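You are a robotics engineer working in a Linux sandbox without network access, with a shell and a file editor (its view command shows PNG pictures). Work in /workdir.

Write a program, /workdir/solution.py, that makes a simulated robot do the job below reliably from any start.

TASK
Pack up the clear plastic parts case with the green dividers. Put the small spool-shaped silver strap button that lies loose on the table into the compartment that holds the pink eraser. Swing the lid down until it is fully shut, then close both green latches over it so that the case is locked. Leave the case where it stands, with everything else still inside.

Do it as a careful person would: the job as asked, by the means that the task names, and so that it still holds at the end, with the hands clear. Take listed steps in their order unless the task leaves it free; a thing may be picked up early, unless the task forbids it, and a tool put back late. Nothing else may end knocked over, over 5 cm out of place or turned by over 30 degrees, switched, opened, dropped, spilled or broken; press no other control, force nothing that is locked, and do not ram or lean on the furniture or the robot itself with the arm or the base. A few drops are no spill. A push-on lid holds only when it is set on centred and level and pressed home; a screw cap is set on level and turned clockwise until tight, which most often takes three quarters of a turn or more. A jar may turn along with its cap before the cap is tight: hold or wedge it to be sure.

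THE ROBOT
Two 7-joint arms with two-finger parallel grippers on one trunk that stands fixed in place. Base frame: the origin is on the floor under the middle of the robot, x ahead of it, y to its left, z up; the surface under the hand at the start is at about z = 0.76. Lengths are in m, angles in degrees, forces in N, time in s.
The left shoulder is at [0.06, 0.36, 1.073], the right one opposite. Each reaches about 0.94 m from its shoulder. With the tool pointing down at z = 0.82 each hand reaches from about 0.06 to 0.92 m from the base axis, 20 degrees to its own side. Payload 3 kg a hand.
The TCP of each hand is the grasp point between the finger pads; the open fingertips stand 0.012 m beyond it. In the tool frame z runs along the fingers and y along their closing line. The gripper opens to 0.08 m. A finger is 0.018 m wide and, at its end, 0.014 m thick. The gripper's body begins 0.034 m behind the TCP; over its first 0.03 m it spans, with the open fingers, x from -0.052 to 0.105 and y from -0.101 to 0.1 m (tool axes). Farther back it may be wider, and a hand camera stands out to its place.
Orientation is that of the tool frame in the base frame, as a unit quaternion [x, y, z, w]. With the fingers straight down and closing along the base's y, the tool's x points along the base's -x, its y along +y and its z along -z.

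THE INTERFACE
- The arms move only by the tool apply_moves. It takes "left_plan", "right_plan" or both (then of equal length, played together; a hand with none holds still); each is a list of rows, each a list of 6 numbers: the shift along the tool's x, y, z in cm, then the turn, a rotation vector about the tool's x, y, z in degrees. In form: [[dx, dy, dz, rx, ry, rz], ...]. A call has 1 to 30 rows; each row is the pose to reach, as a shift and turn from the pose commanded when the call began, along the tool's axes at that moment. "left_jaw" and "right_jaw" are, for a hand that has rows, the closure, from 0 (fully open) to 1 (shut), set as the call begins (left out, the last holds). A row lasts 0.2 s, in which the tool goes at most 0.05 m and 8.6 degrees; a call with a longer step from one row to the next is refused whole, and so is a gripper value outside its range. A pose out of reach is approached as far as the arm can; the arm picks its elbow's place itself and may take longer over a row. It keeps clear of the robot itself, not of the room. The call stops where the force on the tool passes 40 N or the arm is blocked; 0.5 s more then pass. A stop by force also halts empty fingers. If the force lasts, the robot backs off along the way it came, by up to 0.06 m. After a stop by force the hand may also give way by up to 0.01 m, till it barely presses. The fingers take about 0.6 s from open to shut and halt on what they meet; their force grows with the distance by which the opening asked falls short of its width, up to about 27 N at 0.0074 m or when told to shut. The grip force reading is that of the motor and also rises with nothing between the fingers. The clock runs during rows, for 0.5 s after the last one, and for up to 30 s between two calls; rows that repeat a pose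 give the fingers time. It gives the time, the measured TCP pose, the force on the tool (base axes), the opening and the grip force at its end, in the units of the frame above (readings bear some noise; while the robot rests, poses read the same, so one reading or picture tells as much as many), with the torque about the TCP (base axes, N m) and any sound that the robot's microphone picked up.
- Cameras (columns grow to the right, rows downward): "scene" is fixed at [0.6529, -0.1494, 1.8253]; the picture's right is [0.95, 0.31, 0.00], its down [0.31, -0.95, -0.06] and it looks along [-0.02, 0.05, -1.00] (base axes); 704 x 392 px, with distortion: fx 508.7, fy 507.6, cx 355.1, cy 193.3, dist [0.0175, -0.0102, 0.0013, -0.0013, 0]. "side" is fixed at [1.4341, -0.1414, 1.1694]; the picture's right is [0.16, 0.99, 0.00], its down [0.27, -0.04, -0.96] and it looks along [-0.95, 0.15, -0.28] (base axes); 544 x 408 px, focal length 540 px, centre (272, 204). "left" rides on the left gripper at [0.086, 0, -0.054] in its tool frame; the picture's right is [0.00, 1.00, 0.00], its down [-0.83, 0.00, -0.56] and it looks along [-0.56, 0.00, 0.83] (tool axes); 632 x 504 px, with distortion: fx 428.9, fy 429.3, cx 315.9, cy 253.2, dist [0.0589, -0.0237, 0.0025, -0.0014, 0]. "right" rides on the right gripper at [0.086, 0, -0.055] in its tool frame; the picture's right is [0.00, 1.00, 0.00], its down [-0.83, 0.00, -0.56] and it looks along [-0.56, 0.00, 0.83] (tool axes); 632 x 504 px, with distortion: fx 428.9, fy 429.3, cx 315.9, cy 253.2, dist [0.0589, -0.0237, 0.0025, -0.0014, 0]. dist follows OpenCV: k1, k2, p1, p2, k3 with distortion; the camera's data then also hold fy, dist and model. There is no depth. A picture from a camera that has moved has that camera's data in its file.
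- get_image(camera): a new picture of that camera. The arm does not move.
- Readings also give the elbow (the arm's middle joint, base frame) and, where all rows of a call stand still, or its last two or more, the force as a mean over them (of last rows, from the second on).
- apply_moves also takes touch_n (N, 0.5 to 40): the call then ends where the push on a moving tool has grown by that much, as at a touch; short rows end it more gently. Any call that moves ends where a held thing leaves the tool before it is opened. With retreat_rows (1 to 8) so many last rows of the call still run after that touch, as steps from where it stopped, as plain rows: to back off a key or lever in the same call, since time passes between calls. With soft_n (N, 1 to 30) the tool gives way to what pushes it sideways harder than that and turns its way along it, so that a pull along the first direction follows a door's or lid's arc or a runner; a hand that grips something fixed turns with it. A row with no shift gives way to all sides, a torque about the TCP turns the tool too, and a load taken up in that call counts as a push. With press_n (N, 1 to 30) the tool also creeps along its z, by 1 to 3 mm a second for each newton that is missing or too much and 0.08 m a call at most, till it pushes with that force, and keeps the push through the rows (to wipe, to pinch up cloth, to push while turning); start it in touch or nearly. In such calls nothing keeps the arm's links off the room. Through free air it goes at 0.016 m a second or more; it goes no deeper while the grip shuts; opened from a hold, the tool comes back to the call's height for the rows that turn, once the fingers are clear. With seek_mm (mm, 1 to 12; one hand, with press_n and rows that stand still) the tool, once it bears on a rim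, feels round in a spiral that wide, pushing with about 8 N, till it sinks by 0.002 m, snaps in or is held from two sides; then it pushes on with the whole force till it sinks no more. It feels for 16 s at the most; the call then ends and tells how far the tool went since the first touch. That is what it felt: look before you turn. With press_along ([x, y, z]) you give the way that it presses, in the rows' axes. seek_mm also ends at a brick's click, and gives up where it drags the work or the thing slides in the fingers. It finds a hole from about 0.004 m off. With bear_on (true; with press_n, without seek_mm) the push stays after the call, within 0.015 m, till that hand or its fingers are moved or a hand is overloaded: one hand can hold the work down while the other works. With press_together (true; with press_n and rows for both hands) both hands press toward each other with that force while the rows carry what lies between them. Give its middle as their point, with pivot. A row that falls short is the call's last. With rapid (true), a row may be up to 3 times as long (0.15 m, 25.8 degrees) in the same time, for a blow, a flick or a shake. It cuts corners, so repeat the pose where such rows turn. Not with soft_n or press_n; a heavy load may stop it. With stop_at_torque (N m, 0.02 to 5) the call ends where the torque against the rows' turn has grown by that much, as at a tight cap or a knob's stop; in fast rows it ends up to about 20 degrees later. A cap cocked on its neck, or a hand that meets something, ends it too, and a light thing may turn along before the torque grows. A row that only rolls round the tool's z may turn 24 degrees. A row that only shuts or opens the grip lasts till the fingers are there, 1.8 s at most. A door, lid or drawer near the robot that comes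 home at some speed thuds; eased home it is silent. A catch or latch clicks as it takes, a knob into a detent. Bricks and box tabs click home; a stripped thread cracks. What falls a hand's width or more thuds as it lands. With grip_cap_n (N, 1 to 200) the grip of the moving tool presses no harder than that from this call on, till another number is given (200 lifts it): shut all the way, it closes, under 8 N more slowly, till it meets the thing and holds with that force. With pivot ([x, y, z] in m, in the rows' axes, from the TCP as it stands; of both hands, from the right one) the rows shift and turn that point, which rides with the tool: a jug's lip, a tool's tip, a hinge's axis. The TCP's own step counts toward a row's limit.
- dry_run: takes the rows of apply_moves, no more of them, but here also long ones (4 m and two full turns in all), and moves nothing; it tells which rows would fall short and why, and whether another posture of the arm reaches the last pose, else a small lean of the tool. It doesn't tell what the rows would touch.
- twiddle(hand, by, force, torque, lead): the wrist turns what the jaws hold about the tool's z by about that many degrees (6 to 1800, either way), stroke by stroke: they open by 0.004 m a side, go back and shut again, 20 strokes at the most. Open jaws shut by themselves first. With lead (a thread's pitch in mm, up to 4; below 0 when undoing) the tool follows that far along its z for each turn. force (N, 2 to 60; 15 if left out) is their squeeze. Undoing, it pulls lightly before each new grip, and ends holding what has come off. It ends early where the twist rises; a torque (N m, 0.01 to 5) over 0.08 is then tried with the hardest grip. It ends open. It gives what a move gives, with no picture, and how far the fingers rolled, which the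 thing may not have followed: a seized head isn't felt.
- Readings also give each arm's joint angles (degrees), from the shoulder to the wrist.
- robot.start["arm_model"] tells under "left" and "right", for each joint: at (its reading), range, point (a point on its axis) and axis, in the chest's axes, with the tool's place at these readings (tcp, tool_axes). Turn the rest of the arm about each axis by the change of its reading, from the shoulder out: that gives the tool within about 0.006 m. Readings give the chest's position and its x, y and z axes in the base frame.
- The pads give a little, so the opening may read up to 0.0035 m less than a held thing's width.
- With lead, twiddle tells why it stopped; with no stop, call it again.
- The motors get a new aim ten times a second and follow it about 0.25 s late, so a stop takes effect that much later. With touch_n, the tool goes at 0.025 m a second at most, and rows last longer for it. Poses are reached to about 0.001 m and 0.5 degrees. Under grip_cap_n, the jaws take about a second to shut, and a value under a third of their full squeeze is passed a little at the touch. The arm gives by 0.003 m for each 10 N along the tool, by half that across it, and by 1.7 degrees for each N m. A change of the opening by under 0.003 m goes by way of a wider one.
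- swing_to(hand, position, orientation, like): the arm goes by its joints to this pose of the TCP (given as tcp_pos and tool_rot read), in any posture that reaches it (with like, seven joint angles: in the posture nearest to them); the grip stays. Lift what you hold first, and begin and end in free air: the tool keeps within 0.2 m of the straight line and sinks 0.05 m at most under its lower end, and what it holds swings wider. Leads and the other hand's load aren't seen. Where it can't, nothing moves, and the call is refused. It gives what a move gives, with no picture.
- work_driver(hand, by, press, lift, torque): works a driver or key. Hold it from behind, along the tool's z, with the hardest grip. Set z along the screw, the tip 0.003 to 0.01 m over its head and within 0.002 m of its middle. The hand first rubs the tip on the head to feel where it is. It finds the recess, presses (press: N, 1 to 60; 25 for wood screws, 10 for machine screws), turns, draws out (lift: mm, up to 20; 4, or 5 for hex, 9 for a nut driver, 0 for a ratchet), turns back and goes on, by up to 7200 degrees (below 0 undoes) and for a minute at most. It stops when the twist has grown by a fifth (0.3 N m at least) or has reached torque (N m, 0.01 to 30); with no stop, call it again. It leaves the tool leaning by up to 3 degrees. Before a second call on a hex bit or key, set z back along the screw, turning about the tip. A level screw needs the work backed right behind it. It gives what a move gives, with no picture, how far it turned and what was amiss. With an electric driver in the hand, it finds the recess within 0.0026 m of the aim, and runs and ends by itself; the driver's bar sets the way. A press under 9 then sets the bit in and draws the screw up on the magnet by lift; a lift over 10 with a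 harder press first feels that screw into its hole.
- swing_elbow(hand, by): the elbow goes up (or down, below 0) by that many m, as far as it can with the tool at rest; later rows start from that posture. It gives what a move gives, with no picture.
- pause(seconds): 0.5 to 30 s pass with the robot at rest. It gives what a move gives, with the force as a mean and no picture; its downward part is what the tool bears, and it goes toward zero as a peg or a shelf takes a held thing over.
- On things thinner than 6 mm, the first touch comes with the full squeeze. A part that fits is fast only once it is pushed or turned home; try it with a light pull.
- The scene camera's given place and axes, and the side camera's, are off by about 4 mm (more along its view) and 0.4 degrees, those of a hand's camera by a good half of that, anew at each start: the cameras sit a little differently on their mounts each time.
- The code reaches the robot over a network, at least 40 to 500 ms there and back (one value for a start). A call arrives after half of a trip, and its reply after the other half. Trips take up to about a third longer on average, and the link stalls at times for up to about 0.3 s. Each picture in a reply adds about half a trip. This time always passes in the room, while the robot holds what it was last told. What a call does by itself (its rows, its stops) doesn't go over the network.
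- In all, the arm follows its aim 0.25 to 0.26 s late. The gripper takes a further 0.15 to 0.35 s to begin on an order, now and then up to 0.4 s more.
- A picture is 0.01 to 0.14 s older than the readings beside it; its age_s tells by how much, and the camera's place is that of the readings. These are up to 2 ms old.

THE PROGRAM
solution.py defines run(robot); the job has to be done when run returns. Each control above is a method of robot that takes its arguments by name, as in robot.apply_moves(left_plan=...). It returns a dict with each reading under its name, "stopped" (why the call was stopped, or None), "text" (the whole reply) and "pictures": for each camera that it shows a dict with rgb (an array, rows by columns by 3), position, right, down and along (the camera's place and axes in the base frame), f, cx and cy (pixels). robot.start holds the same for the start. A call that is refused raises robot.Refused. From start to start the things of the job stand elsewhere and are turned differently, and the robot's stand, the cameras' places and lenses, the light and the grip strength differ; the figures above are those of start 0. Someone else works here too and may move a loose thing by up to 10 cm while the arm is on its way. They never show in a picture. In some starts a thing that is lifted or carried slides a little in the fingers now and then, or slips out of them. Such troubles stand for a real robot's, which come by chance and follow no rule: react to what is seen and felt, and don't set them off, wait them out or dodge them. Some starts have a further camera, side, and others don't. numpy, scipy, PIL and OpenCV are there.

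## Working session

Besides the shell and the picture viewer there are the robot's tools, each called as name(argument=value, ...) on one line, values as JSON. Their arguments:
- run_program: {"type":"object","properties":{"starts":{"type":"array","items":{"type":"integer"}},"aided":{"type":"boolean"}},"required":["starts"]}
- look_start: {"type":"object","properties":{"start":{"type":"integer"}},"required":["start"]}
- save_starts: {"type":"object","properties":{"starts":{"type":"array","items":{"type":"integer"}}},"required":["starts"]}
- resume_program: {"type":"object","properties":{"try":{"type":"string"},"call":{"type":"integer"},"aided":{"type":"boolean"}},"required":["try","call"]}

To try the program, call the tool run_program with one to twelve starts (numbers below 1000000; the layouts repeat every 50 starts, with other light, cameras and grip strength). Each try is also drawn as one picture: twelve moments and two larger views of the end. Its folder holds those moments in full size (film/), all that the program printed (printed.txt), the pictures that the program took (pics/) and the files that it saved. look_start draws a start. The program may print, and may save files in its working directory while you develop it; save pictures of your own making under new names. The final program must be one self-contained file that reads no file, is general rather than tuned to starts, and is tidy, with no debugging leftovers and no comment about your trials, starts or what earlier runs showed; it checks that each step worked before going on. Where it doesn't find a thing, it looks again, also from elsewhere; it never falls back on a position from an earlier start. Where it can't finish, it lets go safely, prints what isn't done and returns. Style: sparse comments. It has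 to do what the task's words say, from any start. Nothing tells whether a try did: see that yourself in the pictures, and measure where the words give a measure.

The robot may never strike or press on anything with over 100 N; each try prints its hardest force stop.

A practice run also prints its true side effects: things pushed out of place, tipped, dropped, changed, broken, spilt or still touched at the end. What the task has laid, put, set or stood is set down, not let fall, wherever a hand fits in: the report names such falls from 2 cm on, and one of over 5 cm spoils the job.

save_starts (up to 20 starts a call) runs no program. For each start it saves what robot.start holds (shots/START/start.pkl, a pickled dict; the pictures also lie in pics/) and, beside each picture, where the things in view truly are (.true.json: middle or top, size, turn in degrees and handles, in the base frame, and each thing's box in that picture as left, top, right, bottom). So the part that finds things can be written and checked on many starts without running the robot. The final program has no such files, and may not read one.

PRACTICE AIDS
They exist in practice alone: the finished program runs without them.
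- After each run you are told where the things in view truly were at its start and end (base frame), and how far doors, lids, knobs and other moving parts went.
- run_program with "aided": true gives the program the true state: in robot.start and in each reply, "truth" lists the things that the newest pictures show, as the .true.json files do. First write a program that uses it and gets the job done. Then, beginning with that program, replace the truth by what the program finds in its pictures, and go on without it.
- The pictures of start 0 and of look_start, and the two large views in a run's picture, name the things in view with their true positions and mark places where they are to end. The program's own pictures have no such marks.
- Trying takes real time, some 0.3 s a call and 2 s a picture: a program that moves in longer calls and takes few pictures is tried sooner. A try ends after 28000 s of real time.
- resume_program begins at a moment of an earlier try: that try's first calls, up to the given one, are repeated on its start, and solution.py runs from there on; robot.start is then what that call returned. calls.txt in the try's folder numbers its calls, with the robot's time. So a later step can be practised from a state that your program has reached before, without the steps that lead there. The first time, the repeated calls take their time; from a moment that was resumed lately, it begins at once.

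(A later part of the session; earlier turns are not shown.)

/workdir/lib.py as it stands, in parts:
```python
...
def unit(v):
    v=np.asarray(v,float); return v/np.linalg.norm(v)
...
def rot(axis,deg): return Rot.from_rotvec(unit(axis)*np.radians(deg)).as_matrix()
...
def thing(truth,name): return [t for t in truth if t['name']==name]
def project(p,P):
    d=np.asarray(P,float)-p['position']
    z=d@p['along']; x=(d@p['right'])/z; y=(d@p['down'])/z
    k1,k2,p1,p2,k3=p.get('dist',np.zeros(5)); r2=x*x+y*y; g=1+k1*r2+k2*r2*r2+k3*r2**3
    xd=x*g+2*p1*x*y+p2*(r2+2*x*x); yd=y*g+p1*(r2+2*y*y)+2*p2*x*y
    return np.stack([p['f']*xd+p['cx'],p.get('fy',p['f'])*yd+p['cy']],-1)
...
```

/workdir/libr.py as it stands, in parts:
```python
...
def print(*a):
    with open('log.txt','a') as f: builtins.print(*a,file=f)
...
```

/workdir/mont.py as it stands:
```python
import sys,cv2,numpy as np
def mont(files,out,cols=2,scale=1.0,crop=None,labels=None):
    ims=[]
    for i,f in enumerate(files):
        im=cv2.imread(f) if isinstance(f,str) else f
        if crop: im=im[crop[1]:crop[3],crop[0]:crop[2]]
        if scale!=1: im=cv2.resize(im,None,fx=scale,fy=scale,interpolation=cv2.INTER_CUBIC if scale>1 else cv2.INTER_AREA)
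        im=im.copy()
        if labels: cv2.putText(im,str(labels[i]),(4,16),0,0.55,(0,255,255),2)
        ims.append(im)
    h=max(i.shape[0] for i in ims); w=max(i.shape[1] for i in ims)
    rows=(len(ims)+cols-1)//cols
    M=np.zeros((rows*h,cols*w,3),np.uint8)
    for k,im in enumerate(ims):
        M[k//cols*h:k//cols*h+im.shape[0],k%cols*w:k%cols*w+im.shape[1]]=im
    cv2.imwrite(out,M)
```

View /workdir/v/a.png

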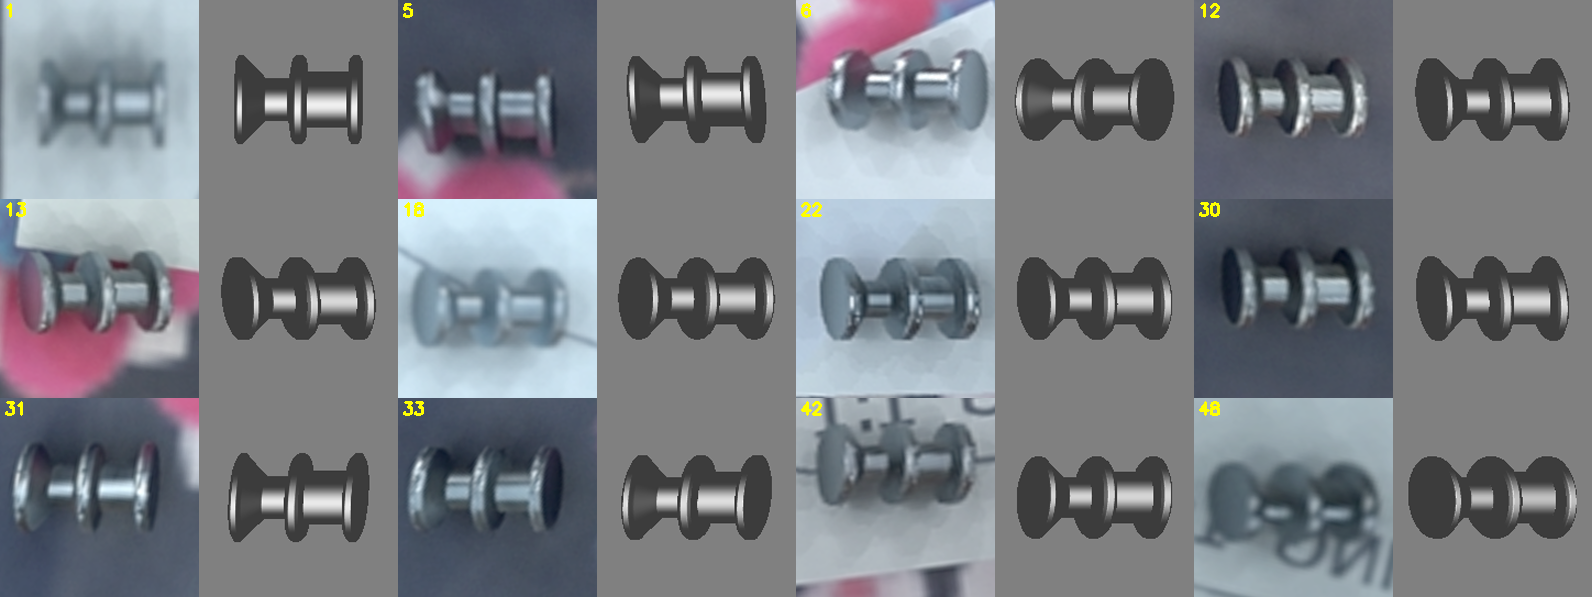

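```bash
cd /workdir && cat > t3.py <<'E'
from lib import *
from mont import mont
import time,sys
S=[1,5,6,12,13,18,22,30,31,33,42,48]
HALF=np.array([(0,7.4),(0.7,7.3),(1.3,6.6),(1.6,4.1),(7.5,4.1),(9.0,6.6),(9.6,7.4),(10.8,7.4),(11.5,6.5),(11.6,0)])
def surface():
    pr=np.vstack([HALF[:0:-1]*[-1,1],HALF]); L=np.r_[0,np.cumsum(np.linalg.norm(np.diff(pr,axis=0),axis=1))]
    t=np.arange(0,L[-1],0.25); s,r=np.interp(t,L,pr[:,0]),np.interp(t,L,pr[:,1])
    ds,dr=np.gradient(s),np.gradient(r); a=np.linspace(0,2*np.pi,160)[:,None]
    P=np.stack([s+0*a,r*np.cos(a),r*np.sin(a)],-1).reshape(-1,3)/1000
    N=np.stack([-dr+0*a,ds*np.cos(a),ds*np.sin(a)],-1).reshape(-1,3)
    return P,N/np.linalg.norm(N,axis=1,keepdims=True),(r+0*a).ravel()
SP,SN,SR=surface()
def band(im,px): return cv2.GaussianBlur(im,(0,0),0.0005/px)-cv2.GaussianBlur(im,(0,0),0.003/px)
def pattern(sight,yaw,px,blur=0.0006):
    R=rot([0,0,1],yaw); d=R.T@sight; f=SN@d<0; P,N=SP[f],SN[f]
    up=N@unit(np.array([0,0,1])-d)
    shine=np.where(SR[f]>6.4,np.clip(up*1.6-0.5,0,1),np.clip(up*3.3-2.3,0,1))
    o=np.argsort(-P@d); n=int(0.02/px); k=2
    q=((P-d*(P[:,2:]/d[2]))@R.T)[o,:2]/px*k+(n+0.5)*k
    q=np.clip(q.astype(int),0,(2*n+1)*k-1)
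    im=np.zeros(((2*n+1)*k,)*2+(2,),np.float32); im[q[:,1],q[:,0]]=np.c_[np.ones(len(o)),shine[o]]
    im=cv2.GaussianBlur(cv2.resize(im,(2*n+1,)*2,interpolation=cv2.INTER_AREA),(0,0),blur/px)
    w=(cv2.GaussianBlur(im[...,0],(0,0),0.001/px)>0.15).astype(np.float32); w/=w.sum()
    basis=[np.ones_like(w)]
    for b in cv2.split(band(im,px)):
        for e in basis: b=b-e*(w*e*b).sum()
        basis.append(b/np.sqrt((w*b*b).sum()))
    return [w*b for b in basis]
def ortho(p,lo,hi,z,px):
    X,Y=np.meshgrid(np.arange(lo[0],hi[0],px),np.arange(lo[1],hi[1],px))
    m=project(p,np.stack([X,Y,np.full_like(X,z)],-1)).astype(np.float32)
    ok=(m[...,0]>0)&(m[...,0]<631)&(m[...,1]>0)&(m[...,1]<370)
    return cv2.remap(p['rgb'],m[...,0],m[...,1],cv2.INTER_CUBIC,borderMode=cv2.BORDER_REPLICATE),ok
def match(p,c,reach,px,yaws,z=0.7675):
    n=int(0.02/px); r=reach+n*px
    im,ok=ortho(p,c-r,c+r+px/2,z,px)
    I=band(np.sqrt(im.mean(2,dtype=np.float32)),px); sight=unit(np.r_[c,z]-p['position']); out=[]
    for yaw in yaws:
        T=pattern(sight,yaw,px); f=lambda a,t:cv2.matchTemplate(a,t,cv2.TM_CCORR)
        m,c1,c2=[f(I,t) for t in T]; var=f(I*I,T[0])-m*m+0.004
        good=f(ok.astype(np.float32),T[0])>0.98
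        out.append(np.stack([c1/np.sqrt(var),c2/np.sqrt(var),np.sqrt(var)])*good)
    return np.array(out)
def score(o): 
    return np.sqrt(np.maximum(o[:,1],0)**2+np.minimum(np.maximum(-o[:,0],0),1.5*np.maximum(o[:,1],0))**2)
if __name__=='__main__':
  px=0.0007; yaws=np.arange(0,180,15); F=[]
  for s in S:
    for n in ('s0','s2','s4','s5','c0'):
      p=pickle.load(open(f'runs/009_start{s}/{n}.pkl','rb')); t0=time.time()
      b=thing(pickle.load(open(f'runs/009_start{s}/c0.pkl','rb'))['truth'],'strap button')[0]; B=np.array(b['centre'])
      cs=[]
      for x in np.arange(0.3,1.1,0.07):
        for y in np.arange(-0.1,0.5,0.07):
          uv=project(p,[x,y,0.7675])
          if not(-30<uv[0]<660 and -30<uv[1]<400): continue
          o=match(p,np.array([x,y]),0.035,px,yaws); sc=score(o)
          for _ in range(2):
            k,i,j=np.unravel_index(sc.argmax(),sc.shape)
            cs.append((sc[k,i,j],x-0.035+j*px,y-0.035+i*px,yaws[k],*o[k,:,i,j])); sc[:,max(0,i-20):i+20,max(0,j-20):j+20]=0
      cs=np.array(sorted(cs,reverse=True)); d=np.linalg.norm(cs[:,1:3]-B[:2],axis=1)
      uv=project(p,B); vis=20<uv[0]<612 and 20<uv[1]<350
      tr=cs[d<0.005]; fa=cs[d>0.02]
      print(s,n,'T',np.round(tr[0][[0,4,5,6]],2) if vis and len(tr) else vis,np.round((tr[0][1:3]-B[:2])*1000,1) if vis and len(tr) else '','F',np.round(fa[:3,0],2),np.round(fa[0,4:],2),round(time.time()-t0,1))
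      F.append(cv2.resize(ortho(p,fa[0,1:3]-0.025,fa[0,1:3]+0.025,0.7675,0.0004)[0][:,:,::-1],(125,125)))
  mont(F,'v/a.png',10)
E
python t3.py
```

```text
1 s0 T False  F [0.55 0.53 0.53] [-0.05  0.55  0.84] 0.9
1 s2 T False  F [0.53 0.52 0.52] [-0.04  0.53  0.59] 1.1
1 s4 T [ 0.63 -0.36  0.51  0.99] [-0.3 -1.1] F [0.53 0.52 0.49] [-0.01  0.53  0.29] 1.2
1 s5 T [ 0.6  -0.35  0.49  1.02] [ 0.4 -1.1] F [0.55 0.55 0.54] [0.03 0.55 0.76] 1.2
1 c0 T [ 0.55 -0.34  0.43  0.95] [ 0.4 -1.1] F [0.54 0.53 0.52] [0.   0.54 0.73] 0.9
5 s0 T [0.81 0.17 0.81 1.29] [-0.8 -1.5] F [0.56 0.56 0.53] [-0.    0.56  0.41] 0.8
5 s2 T False  F [0.54 0.53 0.53] [0.04 0.54 0.3 ] 1.1
5 s4 T False  F [0.55 0.54 0.54] [0.01 0.55 0.68] 1.2
5 s5 T False  F [0.56 0.55 0.54] [0.07 0.56 0.73] 1.3
5 c0 T [0.76 0.12 0.76 1.39] [-1.5 -1.5] F [0.55 0.54 0.52] [0.   0.55 0.43] 0.5
6 s0 T [ 0.58 -0.31  0.5   1.19] [-4.2  0.5] F [0.52 0.52 0.52] [0.02 0.52 0.67] 0.9
6 s2 T False  F [0.53 0.53 0.52] [-0.03  0.53  0.67] 1.1
6 s4 T False  F [0.5  0.49 0.48] [-0.07  0.49  0.62] 1.2
6 s5 T False  F [0.53 0.51 0.51] [-0.09  0.52  0.63] 1.2
6 c0 T True  F [0.52 0.51 0.49] [0.02 0.52 0.72] 0.5
12 s0 T [ 0.81 -0.01  0.81  1.84] [-2.7 -2.1] F [0.56 0.56 0.53] [-0.04  0.56  0.96] 0.9
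12 s2 T [0.64 0.31 0.64 1.64] [1.5 0. ] F [0.52 0.51 0.5 ] [-0.05  0.52  0.65] 1.1
12 s4 T False  F [0.5  0.5  0.47] [-0.02  0.5   0.28] 1.2
12 s5 T False  F [0.55 0.55 0.54] [-0.21  0.51  1.07] 1.3
12 c0 T [ 0.8  -0.01  0.8   1.79] [-1.3  0. ] F [0.55 0.53 0.52] [0.02 0.55 0.52] 0.6
13 s0 T [0.6  0.07 0.6  1.17] [-1.4  0.2] F [0.57 0.52 0.51] [0.12 0.57 0.48] 0.9
13 s2 T False  F [0.55 0.55 0.54] [-0.02  0.55  1.46] 1.1
13 s4 T False  F [0.53 0.52 0.52] [-0.06  0.53  0.87] 1.2
13 s5 T False  F [0.51 0.51 0.5 ] [-0.    0.51  1.15] 1.2
13 c0 T [ 0.64 -0.01  0.64  1.31] [-1.4 -1.2] F [0.53 0.53 0.52] [0.01 0.53 0.87] 0.4
18 s0 T False  F [0.57 0.55 0.53] [0.02 0.57 0.46] 0.9
18 s2 T False  F [0.55 0.54 0.54] [0.06 0.55 0.32] 1.1
18 s4 T [ 0.68 -0.32  0.6   0.82] [-1.4  1.6] F [0.55 0.55 0.53] [-0.09  0.54  0.5 ] 1.2
18 s5 T [ 0.62 -0.33  0.52  0.83] [-1.4  1.6] F [0.55 0.55 0.54] [-0.08  0.54  0.51] 1.3
18 c0 T [ 0.6  -0.35  0.49  0.9 ] [-1.4  1.6] F [0.53 0.5  0.49] [-0.07  0.52  0.53] 0.6
22 s0 T False  F [0.55 0.52 0.51] [-0.    0.55  0.69] 1.0
22 s2 T [ 0.57 -0.48  0.32  1.2 ] [1.  0.2] F [0.53 0.5  0.49] [0.04 0.53 0.8 ] 1.2
22 s4 T [ 0.5  -0.39  0.31  1.41] [1.  0.2] F [0.52 0.51 0.5 ] [-0.08  0.52  0.65] 1.3
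22 s5 T [ 0.53 -0.41  0.34  1.46] [1.  0.9] F [0.57 0.52 0.52] [0.02 0.57 0.58] 1.3
22 c0 T True  F [0.51 0.5  0.47] [-0.2   0.47  0.27] 0.6
30 s0 T [0.84 0.06 0.84 1.74] [-0.3 -3.2] F [0.53 0.52 0.52] [-0.07  0.53  0.64] 1.0
30 s2 T [0.79 0.19 0.79 1.79] [ 1.8 -1.1] F [0.54 0.53 0.51] [-0.02  0.54  0.62] 1.1
30 s4 T False  F [0.5  0.5  0.49] [0.02 0.5  0.68] 1.1
30 s5 T False  F [0.57 0.56 0.53] [0.02 0.57 0.6 ] 1.3
30 c0 T [0.84 0.06 0.84 1.8 ] [-0.3 -2.5] F [0.56 0.51 0.51] [0.01 0.56 0.45] 0.5
31 s0 T [ 0.75 -0.02  0.74  1.7 ] [-2.7  1.6] F [0.56 0.54 0.54] [-0.17  0.54  0.91] 0.9
31 s2 T [0.71 0.08 0.71 1.91] [-3.4  0.9] F [0.57 0.51 0.5 ] [-0.06  0.56  1.35] 1.1
31 s4 T False  F [0.57 0.56 0.55] [-0.02  0.57  1.6 ] 1.2
31 s5 T False  F [0.57 0.55 0.55] [-0.01  0.57  1.68] 1.2
31 c0 T [0.72 0.   0.72 1.72] [-2.7  1.6] F [0.58 0.51 0.51] [-0.01  0.58  0.47] 0.3
33 s0 T [ 0.8  -0.02  0.8   1.96] [-1.5  2.7] F [0.55 0.52 0.51] [-0.02  0.55  0.66] 0.8
33 s2 T False  F [0.53 0.52 0.51] [-0.03  0.53  0.7 ] 1.1
33 s4 T False  F [0.49 0.49 0.49] [-0.08  0.49  0.74] 1.1
33 s5 T False  F [0.55 0.54 0.53] [0.02 0.55 0.65] 1.2
33 c0 T [0.8  0.05 0.8  1.71] [-1.5  2.7] F [0.57 0.53 0.52] [-0.02  0.57  0.45] 0.5
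42 s0 T False  F [0.57 0.54 0.52] [0.12 0.57 0.44] 0.8
42 s2 T False  F [0.56 0.54 0.54] [0.03 0.56 0.29] 1.1
42 s4 T True  F [0.53 0.52 0.5 ] [-0.05  0.53  0.88] 1.2
42 s5 T True  F [0.51 0.51 0.5 ] [-0.01  0.51  1.27] 1.2
42 c0 T True  F [0.51 0.49 0.49] [-0.06  0.5   0.71] 0.7
48 s0 T False  F [0.56 0.53 0.52] [-0.02  0.56  0.7 ] 0.8
48 s2 T False  F [0.54 0.53 0.51] [-0.04  0.54  0.56] 1.1
48 s4 T [ 0.51 -0.08  0.51  0.97] [1.1 2.6] F [0.53 0.5  0.5 ] [0.   0.53 0.63] 1.2
48 s5 T [ 0.51 -0.11  0.5   1.06] [1.1 2.6] F [0.57 0.54 0.53] [0.03 0.57 0.57] 1.2
48 c0 T [ 0.51 -0.    0.51  0.99] [1.1 3.3] F [0.51 0.51 0.5 ] [-0.06  0.51  0.61] 0.9
```

View /workdir/v/a.png

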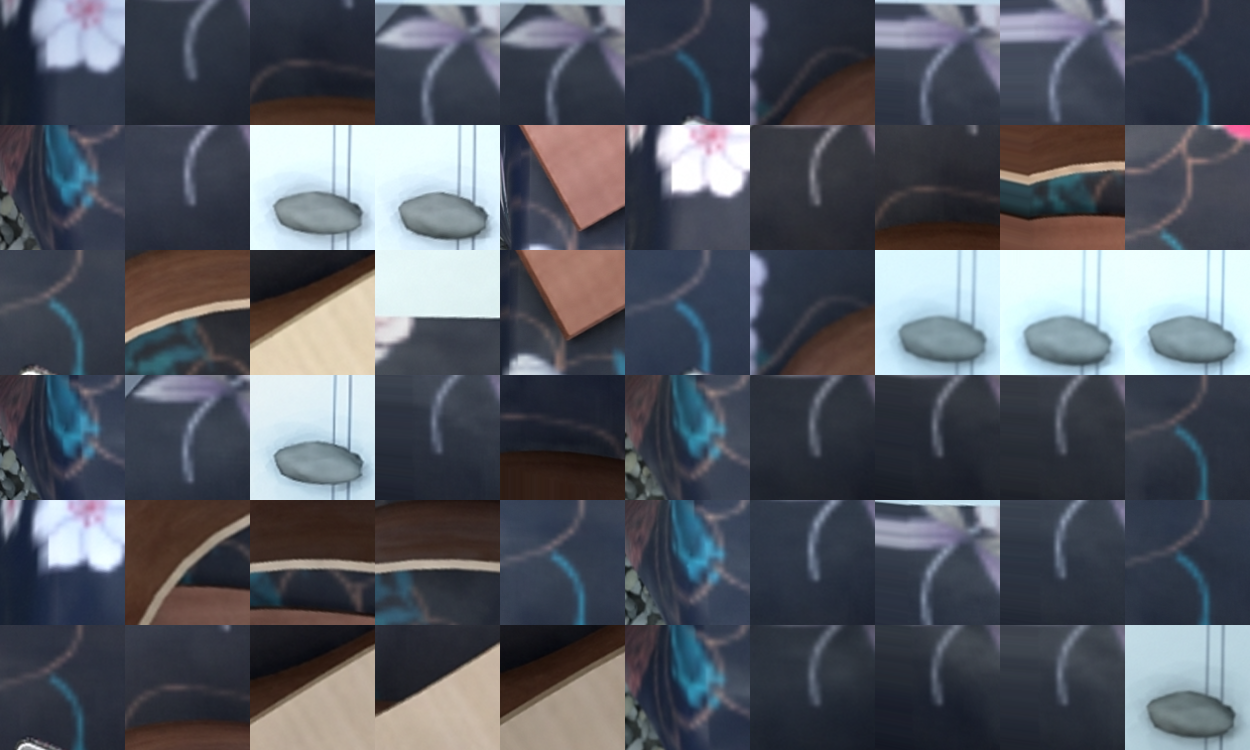

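```bash
cd /workdir && cat > t4.py <<'E'
from lib import *
from mont import mont
import time,sys
from t3 import ortho,S
PAR=dict(waist=4.1,cone=7.5,th=1.3,a0=1.6,b0=0.5,a1=3.3,b1=2.3,blur=0.6,dark=0.0,lite=0.8,tau=0.08,tt=0.03,hz=0.0,sm=0.4,ao=0.0,end=9.0)
def surface(q):
    HALF=np.array([(0,7.4),(q['th']-0.6,7.3),(q['th'],6.6),(q['th']+0.3,q['waist']),(q['cone'],q['waist']),(q['end'],6.6),(q['end']+0.6,7.4),(10.8,7.4),(11.5,6.5),(11.6,0)])
    pr=np.vstack([HALF[:0:-1]*[-1,1],HALF]); L=np.r_[0,np.cumsum(np.linalg.norm(np.diff(pr,axis=0),axis=1))]
    t=np.arange(0,L[-1],0.25); s,r=np.interp(t,L,pr[:,0]),np.interp(t,L,pr[:,1])
    ds,dr=np.gradient(s),np.gradient(r); a=np.linspace(0,2*np.pi,160)[:,None]
    P=np.stack([s+0*a,r*np.cos(a),r*np.sin(a)],-1).reshape(-1,3)/1000
    N=np.stack([-dr+0*a,ds*np.cos(a),ds*np.sin(a)],-1).reshape(-1,3)
    return P,N/np.linalg.norm(N,axis=1,keepdims=True),(r+0*a).ravel()
def edges(im,tau):
    g=np.dstack([cv2.Sobel(im,cv2.CV_32F,1,0),cv2.Sobel(im,cv2.CV_32F,0,1)])/8
    return g/np.sqrt((g*g).sum(2,keepdims=True)+tau*tau)
def pattern(sight,yaw,px,q,surf):
    SP,SN,SR=surf
    R=rot([0,0,1],yaw); d=R.T@sight; f=SN@d<0; P,N=SP[f],SN[f]
    up=N@unit(np.array([0,0,1])-d)
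    shine=np.where(SR[f]>6.4,np.clip(up*q['a0']-q['b0'],0,1),np.clip(up*q['a1']-q['b1'],0,1))
    ground=np.clip(-4*(d[2]-2*(N@d)*N[:,2]),0,1)
    o=np.argsort(-P@d); n=int(0.018/px); k=2
    c=((P-d*(P[:,2:]/d[2]))@R.T)[o,:2]/px*k+(n+0.5)*k
    c=np.clip(c.astype(int),0,(2*n+1)*k-1)
    im=np.zeros(((2*n+1)*k,)*2+(3,),np.float32); im[c[:,1],c[:,0]]=np.c_[np.ones(len(o)),shine[o],ground[o]]
    m,s,g=cv2.split(cv2.GaussianBlur(cv2.resize(im,(2*n+1,)*2,interpolation=cv2.INTER_AREA),(0,0),q['blur']/1000/px))
    out=[]
    for b in (q['dark'],q['lite']):
        e=edges(s+b*(1-m+q['hz']*g),q['tt']*px/0.0007); out.append(e/np.linalg.norm(e,axis=2).sum())
    return out
def feat(im,px,q): return edges(cv2.GaussianBlur(np.sqrt(im.mean(2,dtype=np.float32)),(0,0),q['sm']/1000/px),q['tau']*px/0.0007)
def match(p,c,reach,px,yaws,q,surf,z=0.7675):
    n=int(0.018/px); r=reach+n*px
    im,ok=ortho(p,c-r,c+r+px/2,z,px)
    I=feat(im,px,q)*ok[...,None]; sight=unit(np.r_[c,z]-p['position'])
    return np.array([[cv2.matchTemplate(I,t,cv2.TM_CCORR) for t in pattern(sight,yaw,px,q,surf)] for yaw in yaws])
if __name__=='__main__':
  px=0.0007; yaws=np.arange(0,180,15); F=[]; q=PAR; surf=surface(q); POS=[];NEG=[]
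  try: q=json.load(open('par.json')); surf=surface(q)
  except FileNotFoundError: pass
  for s in S:
    for n in ('s0','s1','s2','s3','s4','s5','c0','c1'):
      p=pickle.load(open(f'runs/009_start{s}/{n}.pkl','rb')); t0=time.time()
      b=thing(pickle.load(open(f'runs/009_start{s}/c0.pkl','rb'))['truth'],'strap button')[0]; B=np.array(b['centre'])
      cs=[]
      for x in np.arange(0.3,1.1,0.07):
        for y in np.arange(-0.1,0.5,0.07):
          uv=project(p,[x,y,0.7675])
          if not(-30<uv[0]<660 and -30<uv[1]<400): continue
          o=match(p,np.array([x,y]),0.035,px,yaws,q,surf); sc=o.max(1)
          for _ in range(2):
            k,i,j=np.unravel_index(sc.argmax(),sc.shape)
            cs.append((sc[k,i,j],x-0.035+j*px,y-0.035+i*px,yaws[k],*o[k,:,i,j])); sc[:,max(0,i-20):i+20,max(0,j-20):j+20]=0
      cs=np.array(sorted(cs,reverse=True)); d=np.linalg.norm(cs[:,1:3]-B[:2],axis=1)
      uv=project(p,B); vis=20<uv[0]<612 and 20<uv[1]<350
      tr=cs[d<0.005]; fa=cs[d>0.02]
      if vis and n in('s0','s2','s4','c0'): print(s,n,'T',np.round(tr[0][[4,5]],2) if len(tr) else vis,np.round((tr[0][1:3]-B[:2])*1000,1) if len(tr) else '',(tr[0][3]-b['yaw']+90)%180-90 if len(tr) else '','F',np.round(fa[:3,0],2),np.round(fa[0,4:],2))
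      cut=lambda c,r:(ortho(p,c-r,c+r+px/2,0.7675,px)[0],unit(np.r_[c,0.7675]-p['position']))
      if vis: POS.append((*cut(B[:2],0.0245),b['yaw'],s,n))
      for f in fa[:3]: NEG.append((*cut(f[1:3],0.021),f[3],f[0]))
  NEG.sort(key=lambda a:-a[3]); print([round(a[3],2) for a in NEG[:20]])
  pickle.dump((POS,NEG),open('patches.pkl','wb'))
  mont([a[0][:,:,::-1] for a in NEG[:40]],'v/a.png',10,2)
E
python t4.py
```

```text
1 s4 T [-0.06  0.58] [-0.3 -1.1] -1.0 F [0.4  0.38 0.36] [ 0.4  -0.01]
1 c0 T [-0.1   0.51] [ 0.4 -1.1] -1.0 F [0.39 0.39 0.38] [0.39 0.03]
5 s0 T [0.59 0.41] [-1.5 -2.2] 0.0 F [0.47 0.47 0.45] [ 0.47 -0.18]
5 c0 T [0.51 0.38] [-1.5 -1.5] 0.0 F [0.47 0.46 0.42] [ 0.47 -0.02]
6 s0 T [0.05 0.53] [-4.9 -0.2] 4.0 F [0.48 0.47 0.45] [ 0.48 -0.01]
6 c0 T [0.07 0.51] [-4.9  0.5] 4.0 F [0.47 0.46 0.43] [ 0.47 -0.13]
12 s0 T [0.62 0.51] [-2.7 -2.1] -6.0 F [0.46 0.44 0.43] [0.46 0.02]
12 s2 T [0.44 0.32] [ 2.2 -0.7] -6.0 F [0.47 0.43 0.42] [ 0.47 -0.17]
12 c0 T [0.59 0.51] [-1.3 -0.7] -6.0 F [0.48 0.48 0.37] [ 0.48 -0.04]
13 s0 T [0.15 0.48] [-1.4 -0.5] -8.0 F [0.51 0.48 0.42] [ 0.51 -0.17]
13 c0 T [0.29 0.56] [-1.4 -1.2] -8.0 F [0.48 0.48 0.45] [ 0.48 -0.06]
18 s4 T [0.04 0.63] [-1.4  1.6] 0.0 F [0.38 0.38 0.37] [ 0.38 -0.07]
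18 c0 T [-0.04  0.55] [-1.4  1.6] 0.0 F [0.37 0.36 0.34] [0.37 0.12]
22 s2 T [-0.13  0.5 ] [1.  0.2] -2.0 F [0.42 0.4  0.4 ] [0.42 0.1 ]
22 s4 T [-0.16  0.46] [1.7 0.2] -2.0 F [0.4  0.39 0.37] [ 0.4  -0.08]
22 c0 T [-0.18  0.37] [ 1.  -0.5] -2.0 F [0.42 0.34 0.33] [0.42 0.08]
30 s0 T [0.7  0.49] [-0.3 -3.2] -2.0 F [0.48 0.47 0.46] [ 0.48 -0.04]
30 s2 T [0.54 0.41] [ 1.8 -1.8] -2.0 F [0.41 0.4  0.37] [0.41 0.13]
30 c0 T [0.73 0.48] [-0.3 -2.5] -2.0 F [0.48 0.47 0.42] [ 0.48 -0.13]
31 s0 T [0.52 0.43] [-2.7  2.3] 6.0 F [0.49 0.46 0.43] [ 0.49 -0.12]
31 s2 T [0.24 0.52] [-2.7  0.9] 6.0 F [0.48 0.44 0.42] [ 0.48 -0.1 ]
31 c0 T [0.33 0.55] [-3.4  0.2] -9.0 F [0.5  0.5  0.44] [ 0.5  -0.15]
33 s0 T [0.58 0.35] [-0.8  2.7] -1.0 F [0.47 0.47 0.46] [ 0.47 -0.04]
33 c0 T [0.69 0.36] [-0.8  2.7] -1.0 F [0.49 0.47 0.45] [ 0.49 -0.17]
42 s4 T [0.04 0.53] [-1.  -4.6] -8.0 F [0.44 0.38 0.38] [0.06 0.44]
42 c0 T True   F [0.37 0.36 0.36] [0.37 0.13]
48 s4 T [0.07 0.5 ] [0.4 1.9] -2.0 F [0.41 0.37 0.37] [ 0.41 -0.03]
48 c0 T [0.   0.47] [0.4 1.9] -2.0 F [0.39 0.37 0.36] [ 0.39 -0.1 ]
[np.float64(0.54), np.float64(0.51), np.float64(0.51), np.float64(0.51), np.float64(0.51), np.float64(0.51), np.float64(0.5), np.float64(0.5), np.float64(0.5), np.float64(0.5), np.float64(0.5), np.float64(0.5), np.float64(0.49), np.float64(0.49), np.float64(0.49), np.float64(0.49), np.float64(0.49), np.float64(0.49), np.float64(0.49), np.float64(0.49)]
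```

View /workdir/v/a.png

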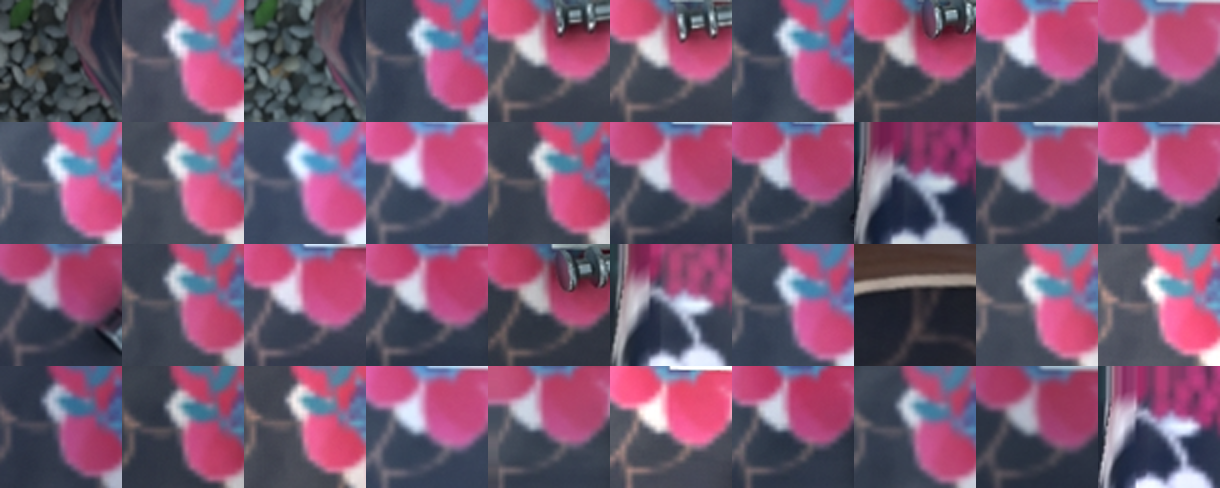

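```bash
cd /workdir && cat > t5.py <<'E'
from lib import *
import t4,time
from t4 import pattern,feat
def surface(q):
    e=q['len']; R=q['R']; b=q['bev']
    pr=np.array([(-e,0),(-e,R-b),(-e+b,R),(-e+q['t1']-b,R),(-e+q['t1'],R-b),(-q['cone'],q['w1']),(q['mid']-q['t2']/2,q['w1']),(q['mid']-q['t2']/2,R-b),(q['mid']-q['t2']/2+b,R),(q['mid']+q['t2']/2-b,R),(q['mid']+q['t2']/2,R-b),(q['mid']+q['t2']/2,q['w2']),(e-q['t3'],q['w2']),(e-q['t3'],R-b),(e-q['t3']+b,R),(e-b,R),(e,R-b),(e,0)])
    L=np.r_[0,np.cumsum(np.linalg.norm(np.diff(pr,axis=0),axis=1))]
    t=np.arange(0,L[-1],0.25); s,r=np.interp(t,L,pr[:,0]),np.interp(t,L,pr[:,1])
    ds,dr=np.gradient(s),np.gradient(r); a=np.linspace(0,2*np.pi,140)[:,None]
    P=np.stack([s+0*a,r*np.cos(a),r*np.sin(a)],-1).reshape(-1,3)/1000
    N=np.stack([-dr+0*a,ds*np.cos(a),ds*np.sin(a)],-1).reshape(-1,3)
    return P,N/np.linalg.norm(N,axis=1,keepdims=True),(r+0*a).ravel()
t4.surface=surface
PAR=dict(len=11.6,R=7.4,bev=0.6,t1=2.4,t2=2.6,t3=2.4,cone=6.5,w1=3.6,w2=4.6,mid=0.0,a0=1.6,b0=0.5,a1=3.3,b1=2.3,blur=0.6,dark=0.1,lite=0.8,tau=0.15,tt=0.03,hz=0.0,sm=0.4)
SIG=dict(len=0.15,R=0.15,bev=0.1,t1=0.2,t2=0.2,t3=0.2,cone=0.4,w1=0.25,w2=0.25,mid=0.2,a0=0.15,b0=0.12,a1=0.15,b1=0.15,blur=0.06,dark=0.06,lite=0.1,tau=0.03,tt=0.01,hz=0.1,sm=0.05)
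if __name__=='__main__':
  POS,NEG=pickle.load(open('patches.pkl','rb')); NEG=NEG[:40:2]+NEG[40::6]; px=0.0007
  def ev(q,show=False):
    surf=surface(q); f=lambda im,si,yaws:max(cv2.matchTemplate(I,t,cv2.TM_CCORR).max() for I in [feat(im,px,q)] for y in yaws for t in pattern(si,y,px,q,surf))
    P=np.array([f(a[0],a[1],[a[2]]) for a in POS]); N=np.array([f(a[0],a[1],[a[2],a[2]+180]) for a in NEG])
    if show: print(np.round(np.sort(P),2),np.round(np.sort(N),2),[POS[i][3:] for i in np.argsort(P)[:8]])
    return (np.sort(P)[:len(P)//2].mean())/(np.sort(N)[len(N)//2:].mean()+0.05)
  rng=np.random.default_rng(0); K=list(PAR); x=np.array([PAR[k] for k in K]); sg=np.array([SIG[k] for k in K]); t0=time.time()
  print(ev(PAR,True),time.time()-t0)
  while time.time()-t0<500:
    Z=rng.standard_normal((8,len(K))); Z=np.vstack([Z,-Z]); C=x+Z*sg
    for k in ('blur','sm','tau','tt','bev'): C[:,K.index(k)]=np.maximum(C[:,K.index(k)],0.3*SIG[k])
    v=np.array([ev(dict(zip(K,c))) for c in C]); o=np.argsort(-v)[:5]; w=np.array([5,4,3,2,1])/15
    x=w@C[o]; sg*=0.98
  q=dict(zip(K,np.round(x,3).tolist())); print(q); print(ev(q,True)); json.dump(q,open('par5.json','w'))
E
python t5.py
```

```text
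[0.41 0.44 0.46 0.46 0.47 0.47 0.49 0.5  0.52 0.52 0.53 0.53 0.53 0.54 0.55 0.55 0.55 0.56 0.56 0.56 0.56 0.56 0.57 0.58 0.58 0.58 0.58 0.58 0.59 0.59 0.59
 0.6  0.6  0.6  0.61 0.61 0.62 0.62 0.62 0.63 0.63 0.63 0.63 0.64 0.66 0.66 0.72 0.72 0.73 0.73 0.74 0.74 0.75 0.76 0.77 0.77] [0.16 0.24 0.24 0.26 0.26 0.26 0.27 0.27 0.28 0.28 0.3  0.3  0.3  0.3  0.3  0.3  0.3  0.3  0.3  0.3  0.31 0.31 0.31 0.32 0.32 0.32 0.32 0.32 0.32 0.32 0.32
 0.32 0.33 0.33 0.33 0.33 0.34 0.34 0.34 0.34 0.34 0.34 0.34 0.34 0.35 0.35 0.36 0.36 0.36 0.36 0.36 0.37 0.37 0.37 0.38 0.38 0.39 0.39 0.39 0.39 0.4  0.42] [(22, 's5'), (22, 'c0'), (22, 'c1'), (6, 'c1'), (6, 'c0'), (22, 's4'), (22, 's3'), (48, 'c1')]
1.2901181 0.6931204795837402Traceback (most recent call last):
  File "/workdir/t5.py", line 28, in <module>
    v=np.array([ev(dict(zip(K,c))) for c in C]); o=np.argsort(-v)[:5]; w=np.array([5,4,3,2,1])/15
                ~~^^^^^^^^^^^^^^^^
  File "/workdir/t5.py", line 20, in ev
    P=np.array([f(a[0],a[1],[a[2]]) for a in POS]); N=np.array([f(a[0],a[1],[a[2],a[2]+180]) for a in NEG])
                ~^^^^^^^^^^^^^^^^^^
  File "/workdir/t5.py", line 19, in <lambda>
    surf=surface(q); f=lambda im,si,yaws:max(cv2.matchTemplate(I,t,cv2.TM_CCORR).max() for I in [feat(im,px,q)] for y in yaws for t in pattern(si,y,px,q,surf))
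                                         ~~~^^^^^^^^^^^^^^^^^^^^^^^^^^^^^^^^^^^^^^^^^^^^^^^^^^^^^^^^^^^^^^^^^^^^^^^^^^^^^^^^^^^^^^^^^^^^^^^^^^^^^^^^^^^^^^^^^^^
  File "/workdir/t5.py", line 19, in <genexpr>
    surf=surface(q); f=lambda im,si,yaws:max(cv2.matchTemplate(I,t,cv2.TM_CCORR).max() for I in [feat(im,px,q)] for y in yaws for t in pattern(si,y,px,q,surf))
                                                                                                                                       ~~~~~~~^^^^^^^^^^^^^^^^
  File "/workdir/t4.py", line 30, in pattern
    e=edges(s+b*(1-m+q['hz']*g),q['tt']*px/0.0007); out.append(e/np.linalg.norm(e,axis=2).sum())
  File "/workdir/t4.py", line 15, in edges
    g=np.dstack([cv2.Sobel(im,cv2.CV_32F,1,0),cv2.Sobel(im,cv2.CV_32F,0,1)])/8
                 ~~~~~~~~~^^^^^^^^^^^^^^^^^^^
cv2.error: OpenCV(4.12.0) /io/opencv/modules/imgproc/src/filter.simd.hpp:3096: error: (-213:The function/feature is not implemented) Unsupported combination of buffer format (=6), and destination format (=5) in function 'getLinearColumnFilter'
```

```bash
cd /workdir && sed -i 's/ev(dict(zip(K,c)))/ev(dict(zip(K,c.tolist())))/' t5.py && python t5.py
```

```text
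[0.41 0.44 0.46 0.46 0.47 0.47 0.49 0.5  0.52 0.52 0.53 0.53 0.53 0.54 0.55 0.55 0.55 0.56 0.56 0.56 0.56 0.56 0.57 0.58 0.58 0.58 0.58 0.58 0.59 0.59 0.59
 0.6  0.6  0.6  0.61 0.61 0.62 0.62 0.62 0.63 0.63 0.63 0.63 0.64 0.66 0.66 0.72 0.72 0.73 0.73 0.74 0.74 0.75 0.76 0.77 0.77] [0.16 0.24 0.24 0.26 0.26 0.26 0.27 0.27 0.28 0.28 0.3  0.3  0.3  0.3  0.3  0.3  0.3  0.3  0.3  0.3  0.31 0.31 0.31 0.32 0.32 0.32 0.32 0.32 0.32 0.32 0.32
 0.32 0.33 0.33 0.33 0.33 0.34 0.34 0.34 0.34 0.34 0.34 0.34 0.34 0.35 0.35 0.36 0.36 0.36 0.36 0.36 0.37 0.37 0.37 0.38 0.38 0.39 0.39 0.39 0.39 0.4  0.42] [(22, 's5'), (22, 'c0'), (22, 'c1'), (6, 'c1'), (6, 'c0'), (22, 's4'), (22, 's3'), (48, 'c1')]
1.2901181 0.6361563205718994
{'len': 12.05, 'R': 6.667, 'bev': 1.054, 't1': 2.566, 't2': 2.807, 't3': 2.532, 'cone': 6.468, 'w1': 4.362, 'w2': 4.707, 'mid': 0.326, 'a0': 1.98, 'b0': 0.447, 'a1': 3.115, 'b1': 2.839, 'blur': 0.662, 'dark': 0.537, 'lite': 0.565, 'tau': 0.112, 'tt': 0.006, 'hz': 0.407, 'sm': 0.534}
[0.32 0.37 0.38 0.39 0.39 0.39 0.4  0.41 0.41 0.42 0.43 0.43 0.43 0.43 0.43 0.43 0.44 0.44 0.45 0.45 0.45 0.46 0.47 0.47 0.47 0.47 0.47 0.47 0.49 0.49 0.49
 0.49 0.49 0.5  0.5  0.51 0.52 0.52 0.52 0.53 0.53 0.53 0.54 0.54 0.55 0.55 0.56 0.56 0.56 0.57 0.57 0.58 0.58 0.59 0.59 0.6 ] [-0.13 -0.11 -0.1  -0.1  -0.09 -0.09 -0.08 -0.07 -0.07 -0.06 -0.06 -0.06 -0.06 -0.05 -0.05 -0.05 -0.05 -0.05 -0.04 -0.04 -0.04 -0.03 -0.03 -0.03 -0.02 -0.02
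 -0.02 -0.02 -0.01 -0.01 -0.01 -0.01 -0.01 -0.01 -0.01 -0.01 -0.    0.    0.    0.02  0.03  0.04  0.04  0.04  0.05  0.05  0.06  0.06  0.08  0.08  0.08  0.08
  0.08  0.08  0.09  0.09  0.09  0.12  0.14  0.15  0.36  0.37] [(5, 's0'), (12, 's2'), (33, 's0'), (33, 'c0'), (12, 's3'), (33, 'c1'), (5, 'c0'), (33, 's1')]
3.4812822
```

```bash
cd /workdir && cat > t6.py <<'E'
from t5 import *
POS,NEG=pickle.load(open('patches.pkl','rb')); px=0.0007
def ev(q,show=False):
    surf=surface(q); P=[]
    for im,si,y,*_ in POS:
        I=feat(im,px,q); P.append([cv2.matchTemplate(I,t,cv2.TM_CCORR).max()/np.sqrt((t*t).sum())/30 for t in pattern(si,y,px,q,surf)])
    P=np.array(P)
    if show: print(np.round(P[::3].T,2))
    return np.log(P.max(1)).mean()
rng=np.random.default_rng(0); K=list(PAR); x=np.array([PAR[k] for k in K]); sg=np.array([SIG[k]*(k not in('tau','sm','blur')) for k in K]); t0=time.time()
print(ev(PAR,True))
while time.time()-t0<150:
    Z=rng.standard_normal((8,len(K))); Z=np.vstack([Z,-Z]); C=x+Z*sg
    for k in ('tt','bev'): C[:,K.index(k)]=np.maximum(C[:,K.index(k)],0.3*SIG[k])
    v=np.array([ev(dict(zip(K,c.tolist()))) for c in C]); o=np.argsort(-v)[:5]; w=np.array([5,4,3,2,1])/15
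    x=w@C[o]; sg*=0.98
q=dict(zip(K,np.round(x,3).tolist())); print(q); print(ev(q,True)); json.dump(q,open('par5.json','w'))
E
python t6.py
```

```text
[[0.16 0.21 0.54 0.2  0.77 0.55 0.34 0.4  0.23 0.11 0.11 0.78 0.78 0.58 0.66 0.73 0.28 0.28 0.29]
 [0.65 0.68 0.37 0.56 0.6  0.34 0.58 0.65 0.64 0.54 0.48 0.58 0.57 0.42 0.56 0.58 0.65 0.59 0.57]]
-0.4881524
{'len': 11.763, 'R': 7.402, 'bev': 0.625, 't1': 2.207, 't2': 2.776, 't3': 2.44, 'cone': 7.008, 'w1': 5.048, 'w2': 5.57, 'mid': 0.376, 'a0': 1.285, 'b0': 0.622, 'a1': 3.186, 'b1': 2.677, 'blur': 0.6, 'dark': 0.069, 'lite': 1.282, 'tau': 0.15, 'tt': 0.005, 'hz': 0.172, 'sm': 0.4}
[[0.36 0.41 0.6  0.33 0.74 0.59 0.49 0.55 0.42 0.3  0.24 0.78 0.76 0.66 0.73 0.77 0.44 0.44 0.39]
 [0.82 0.86 0.34 0.62 0.49 0.35 0.63 0.72 0.79 0.66 0.6  0.47 0.46 0.41 0.53 0.46 0.73 0.67 0.71]]
-0.362875
```

```bash
cd /workdir
cat > t7.py <<'E'
from lib import *
from mont import mont
from scipy.optimize import least_squares
import itertools,time
S=[1,5,6,12,13,18,22,30,31,33,42,48]
def green(rgb):
    r,g,b=cv2.split(rgb.astype(np.float32))
    return np.clip(((g-(r+b)/2)/(g+15)-0.12)/0.22,0,1)*(g>b)
def box(*s): return np.array(list(itertools.product(*s)))
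G0=dict(d0=-18.5,d1=62.5,dt=1.5,dv=60,dw=29,l0=-85,l1=79,lw=17,pv=67,pw=10,L=37,t=1.5,hook=12,back=2)
def parts(a,G):
    G={k:v/1000 for k,v in G.items()}
    out=[box((u-G['dt'],u+G['dt']),(-G['dv'],G['dv']),(0.004,G['dw'])) for u in (G['d0'],G['d1'])]
    for u,an in zip((G['l0'],G['l1']),a):
        R=rot([1,0,0],-an); us=(-G['lw'],G['lw'])
        for b in (box(us,(-G['t'],G['t']),(-G['back'],G['L'])),box(us,(-G['hook'],G['t']),(G['L']-0.003,G['L']))):
            out.append(b@R.T+[u,G['pv'],G['pw']])
    return out
def draw(p,x,G):
    R=rot([0,0,1],x[2]); k=3; im=np.zeros((400*k,632*k),np.uint8)
    for P in parts(x[3:5],G):
        uv=(project(p,P@R.T+[x[0]/1000,x[1]/1000,0.76])+0.5)*k-0.5
        cv2.fillConvexPoly(im,cv2.convexHull((uv*16).astype(np.int32)),255,cv2.LINE_AA,4)
    return cv2.resize(im,(632,400),interpolation=cv2.INTER_AREA).astype(np.float32)/255
if __name__=='__main__':
  ims=[]
  F=[f'runs/009_start{s}/case.pkl' for s in (1,30,42)]+['runs/007_start0/z.pkl','runs/008_start0/z.pkl','runs/004_start0/b.pkl']
  for f in F:
    p=pickle.load(open(f,'rb')); ims+=[p['rgb'][:400,:,::-1],np.dstack([(green(p['rgb'])[:400]*255).astype(np.uint8)]*3)]
  mont(ims,'v/a.png',4,0.65)
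E
python t7.py
```

```text
(no output)
```

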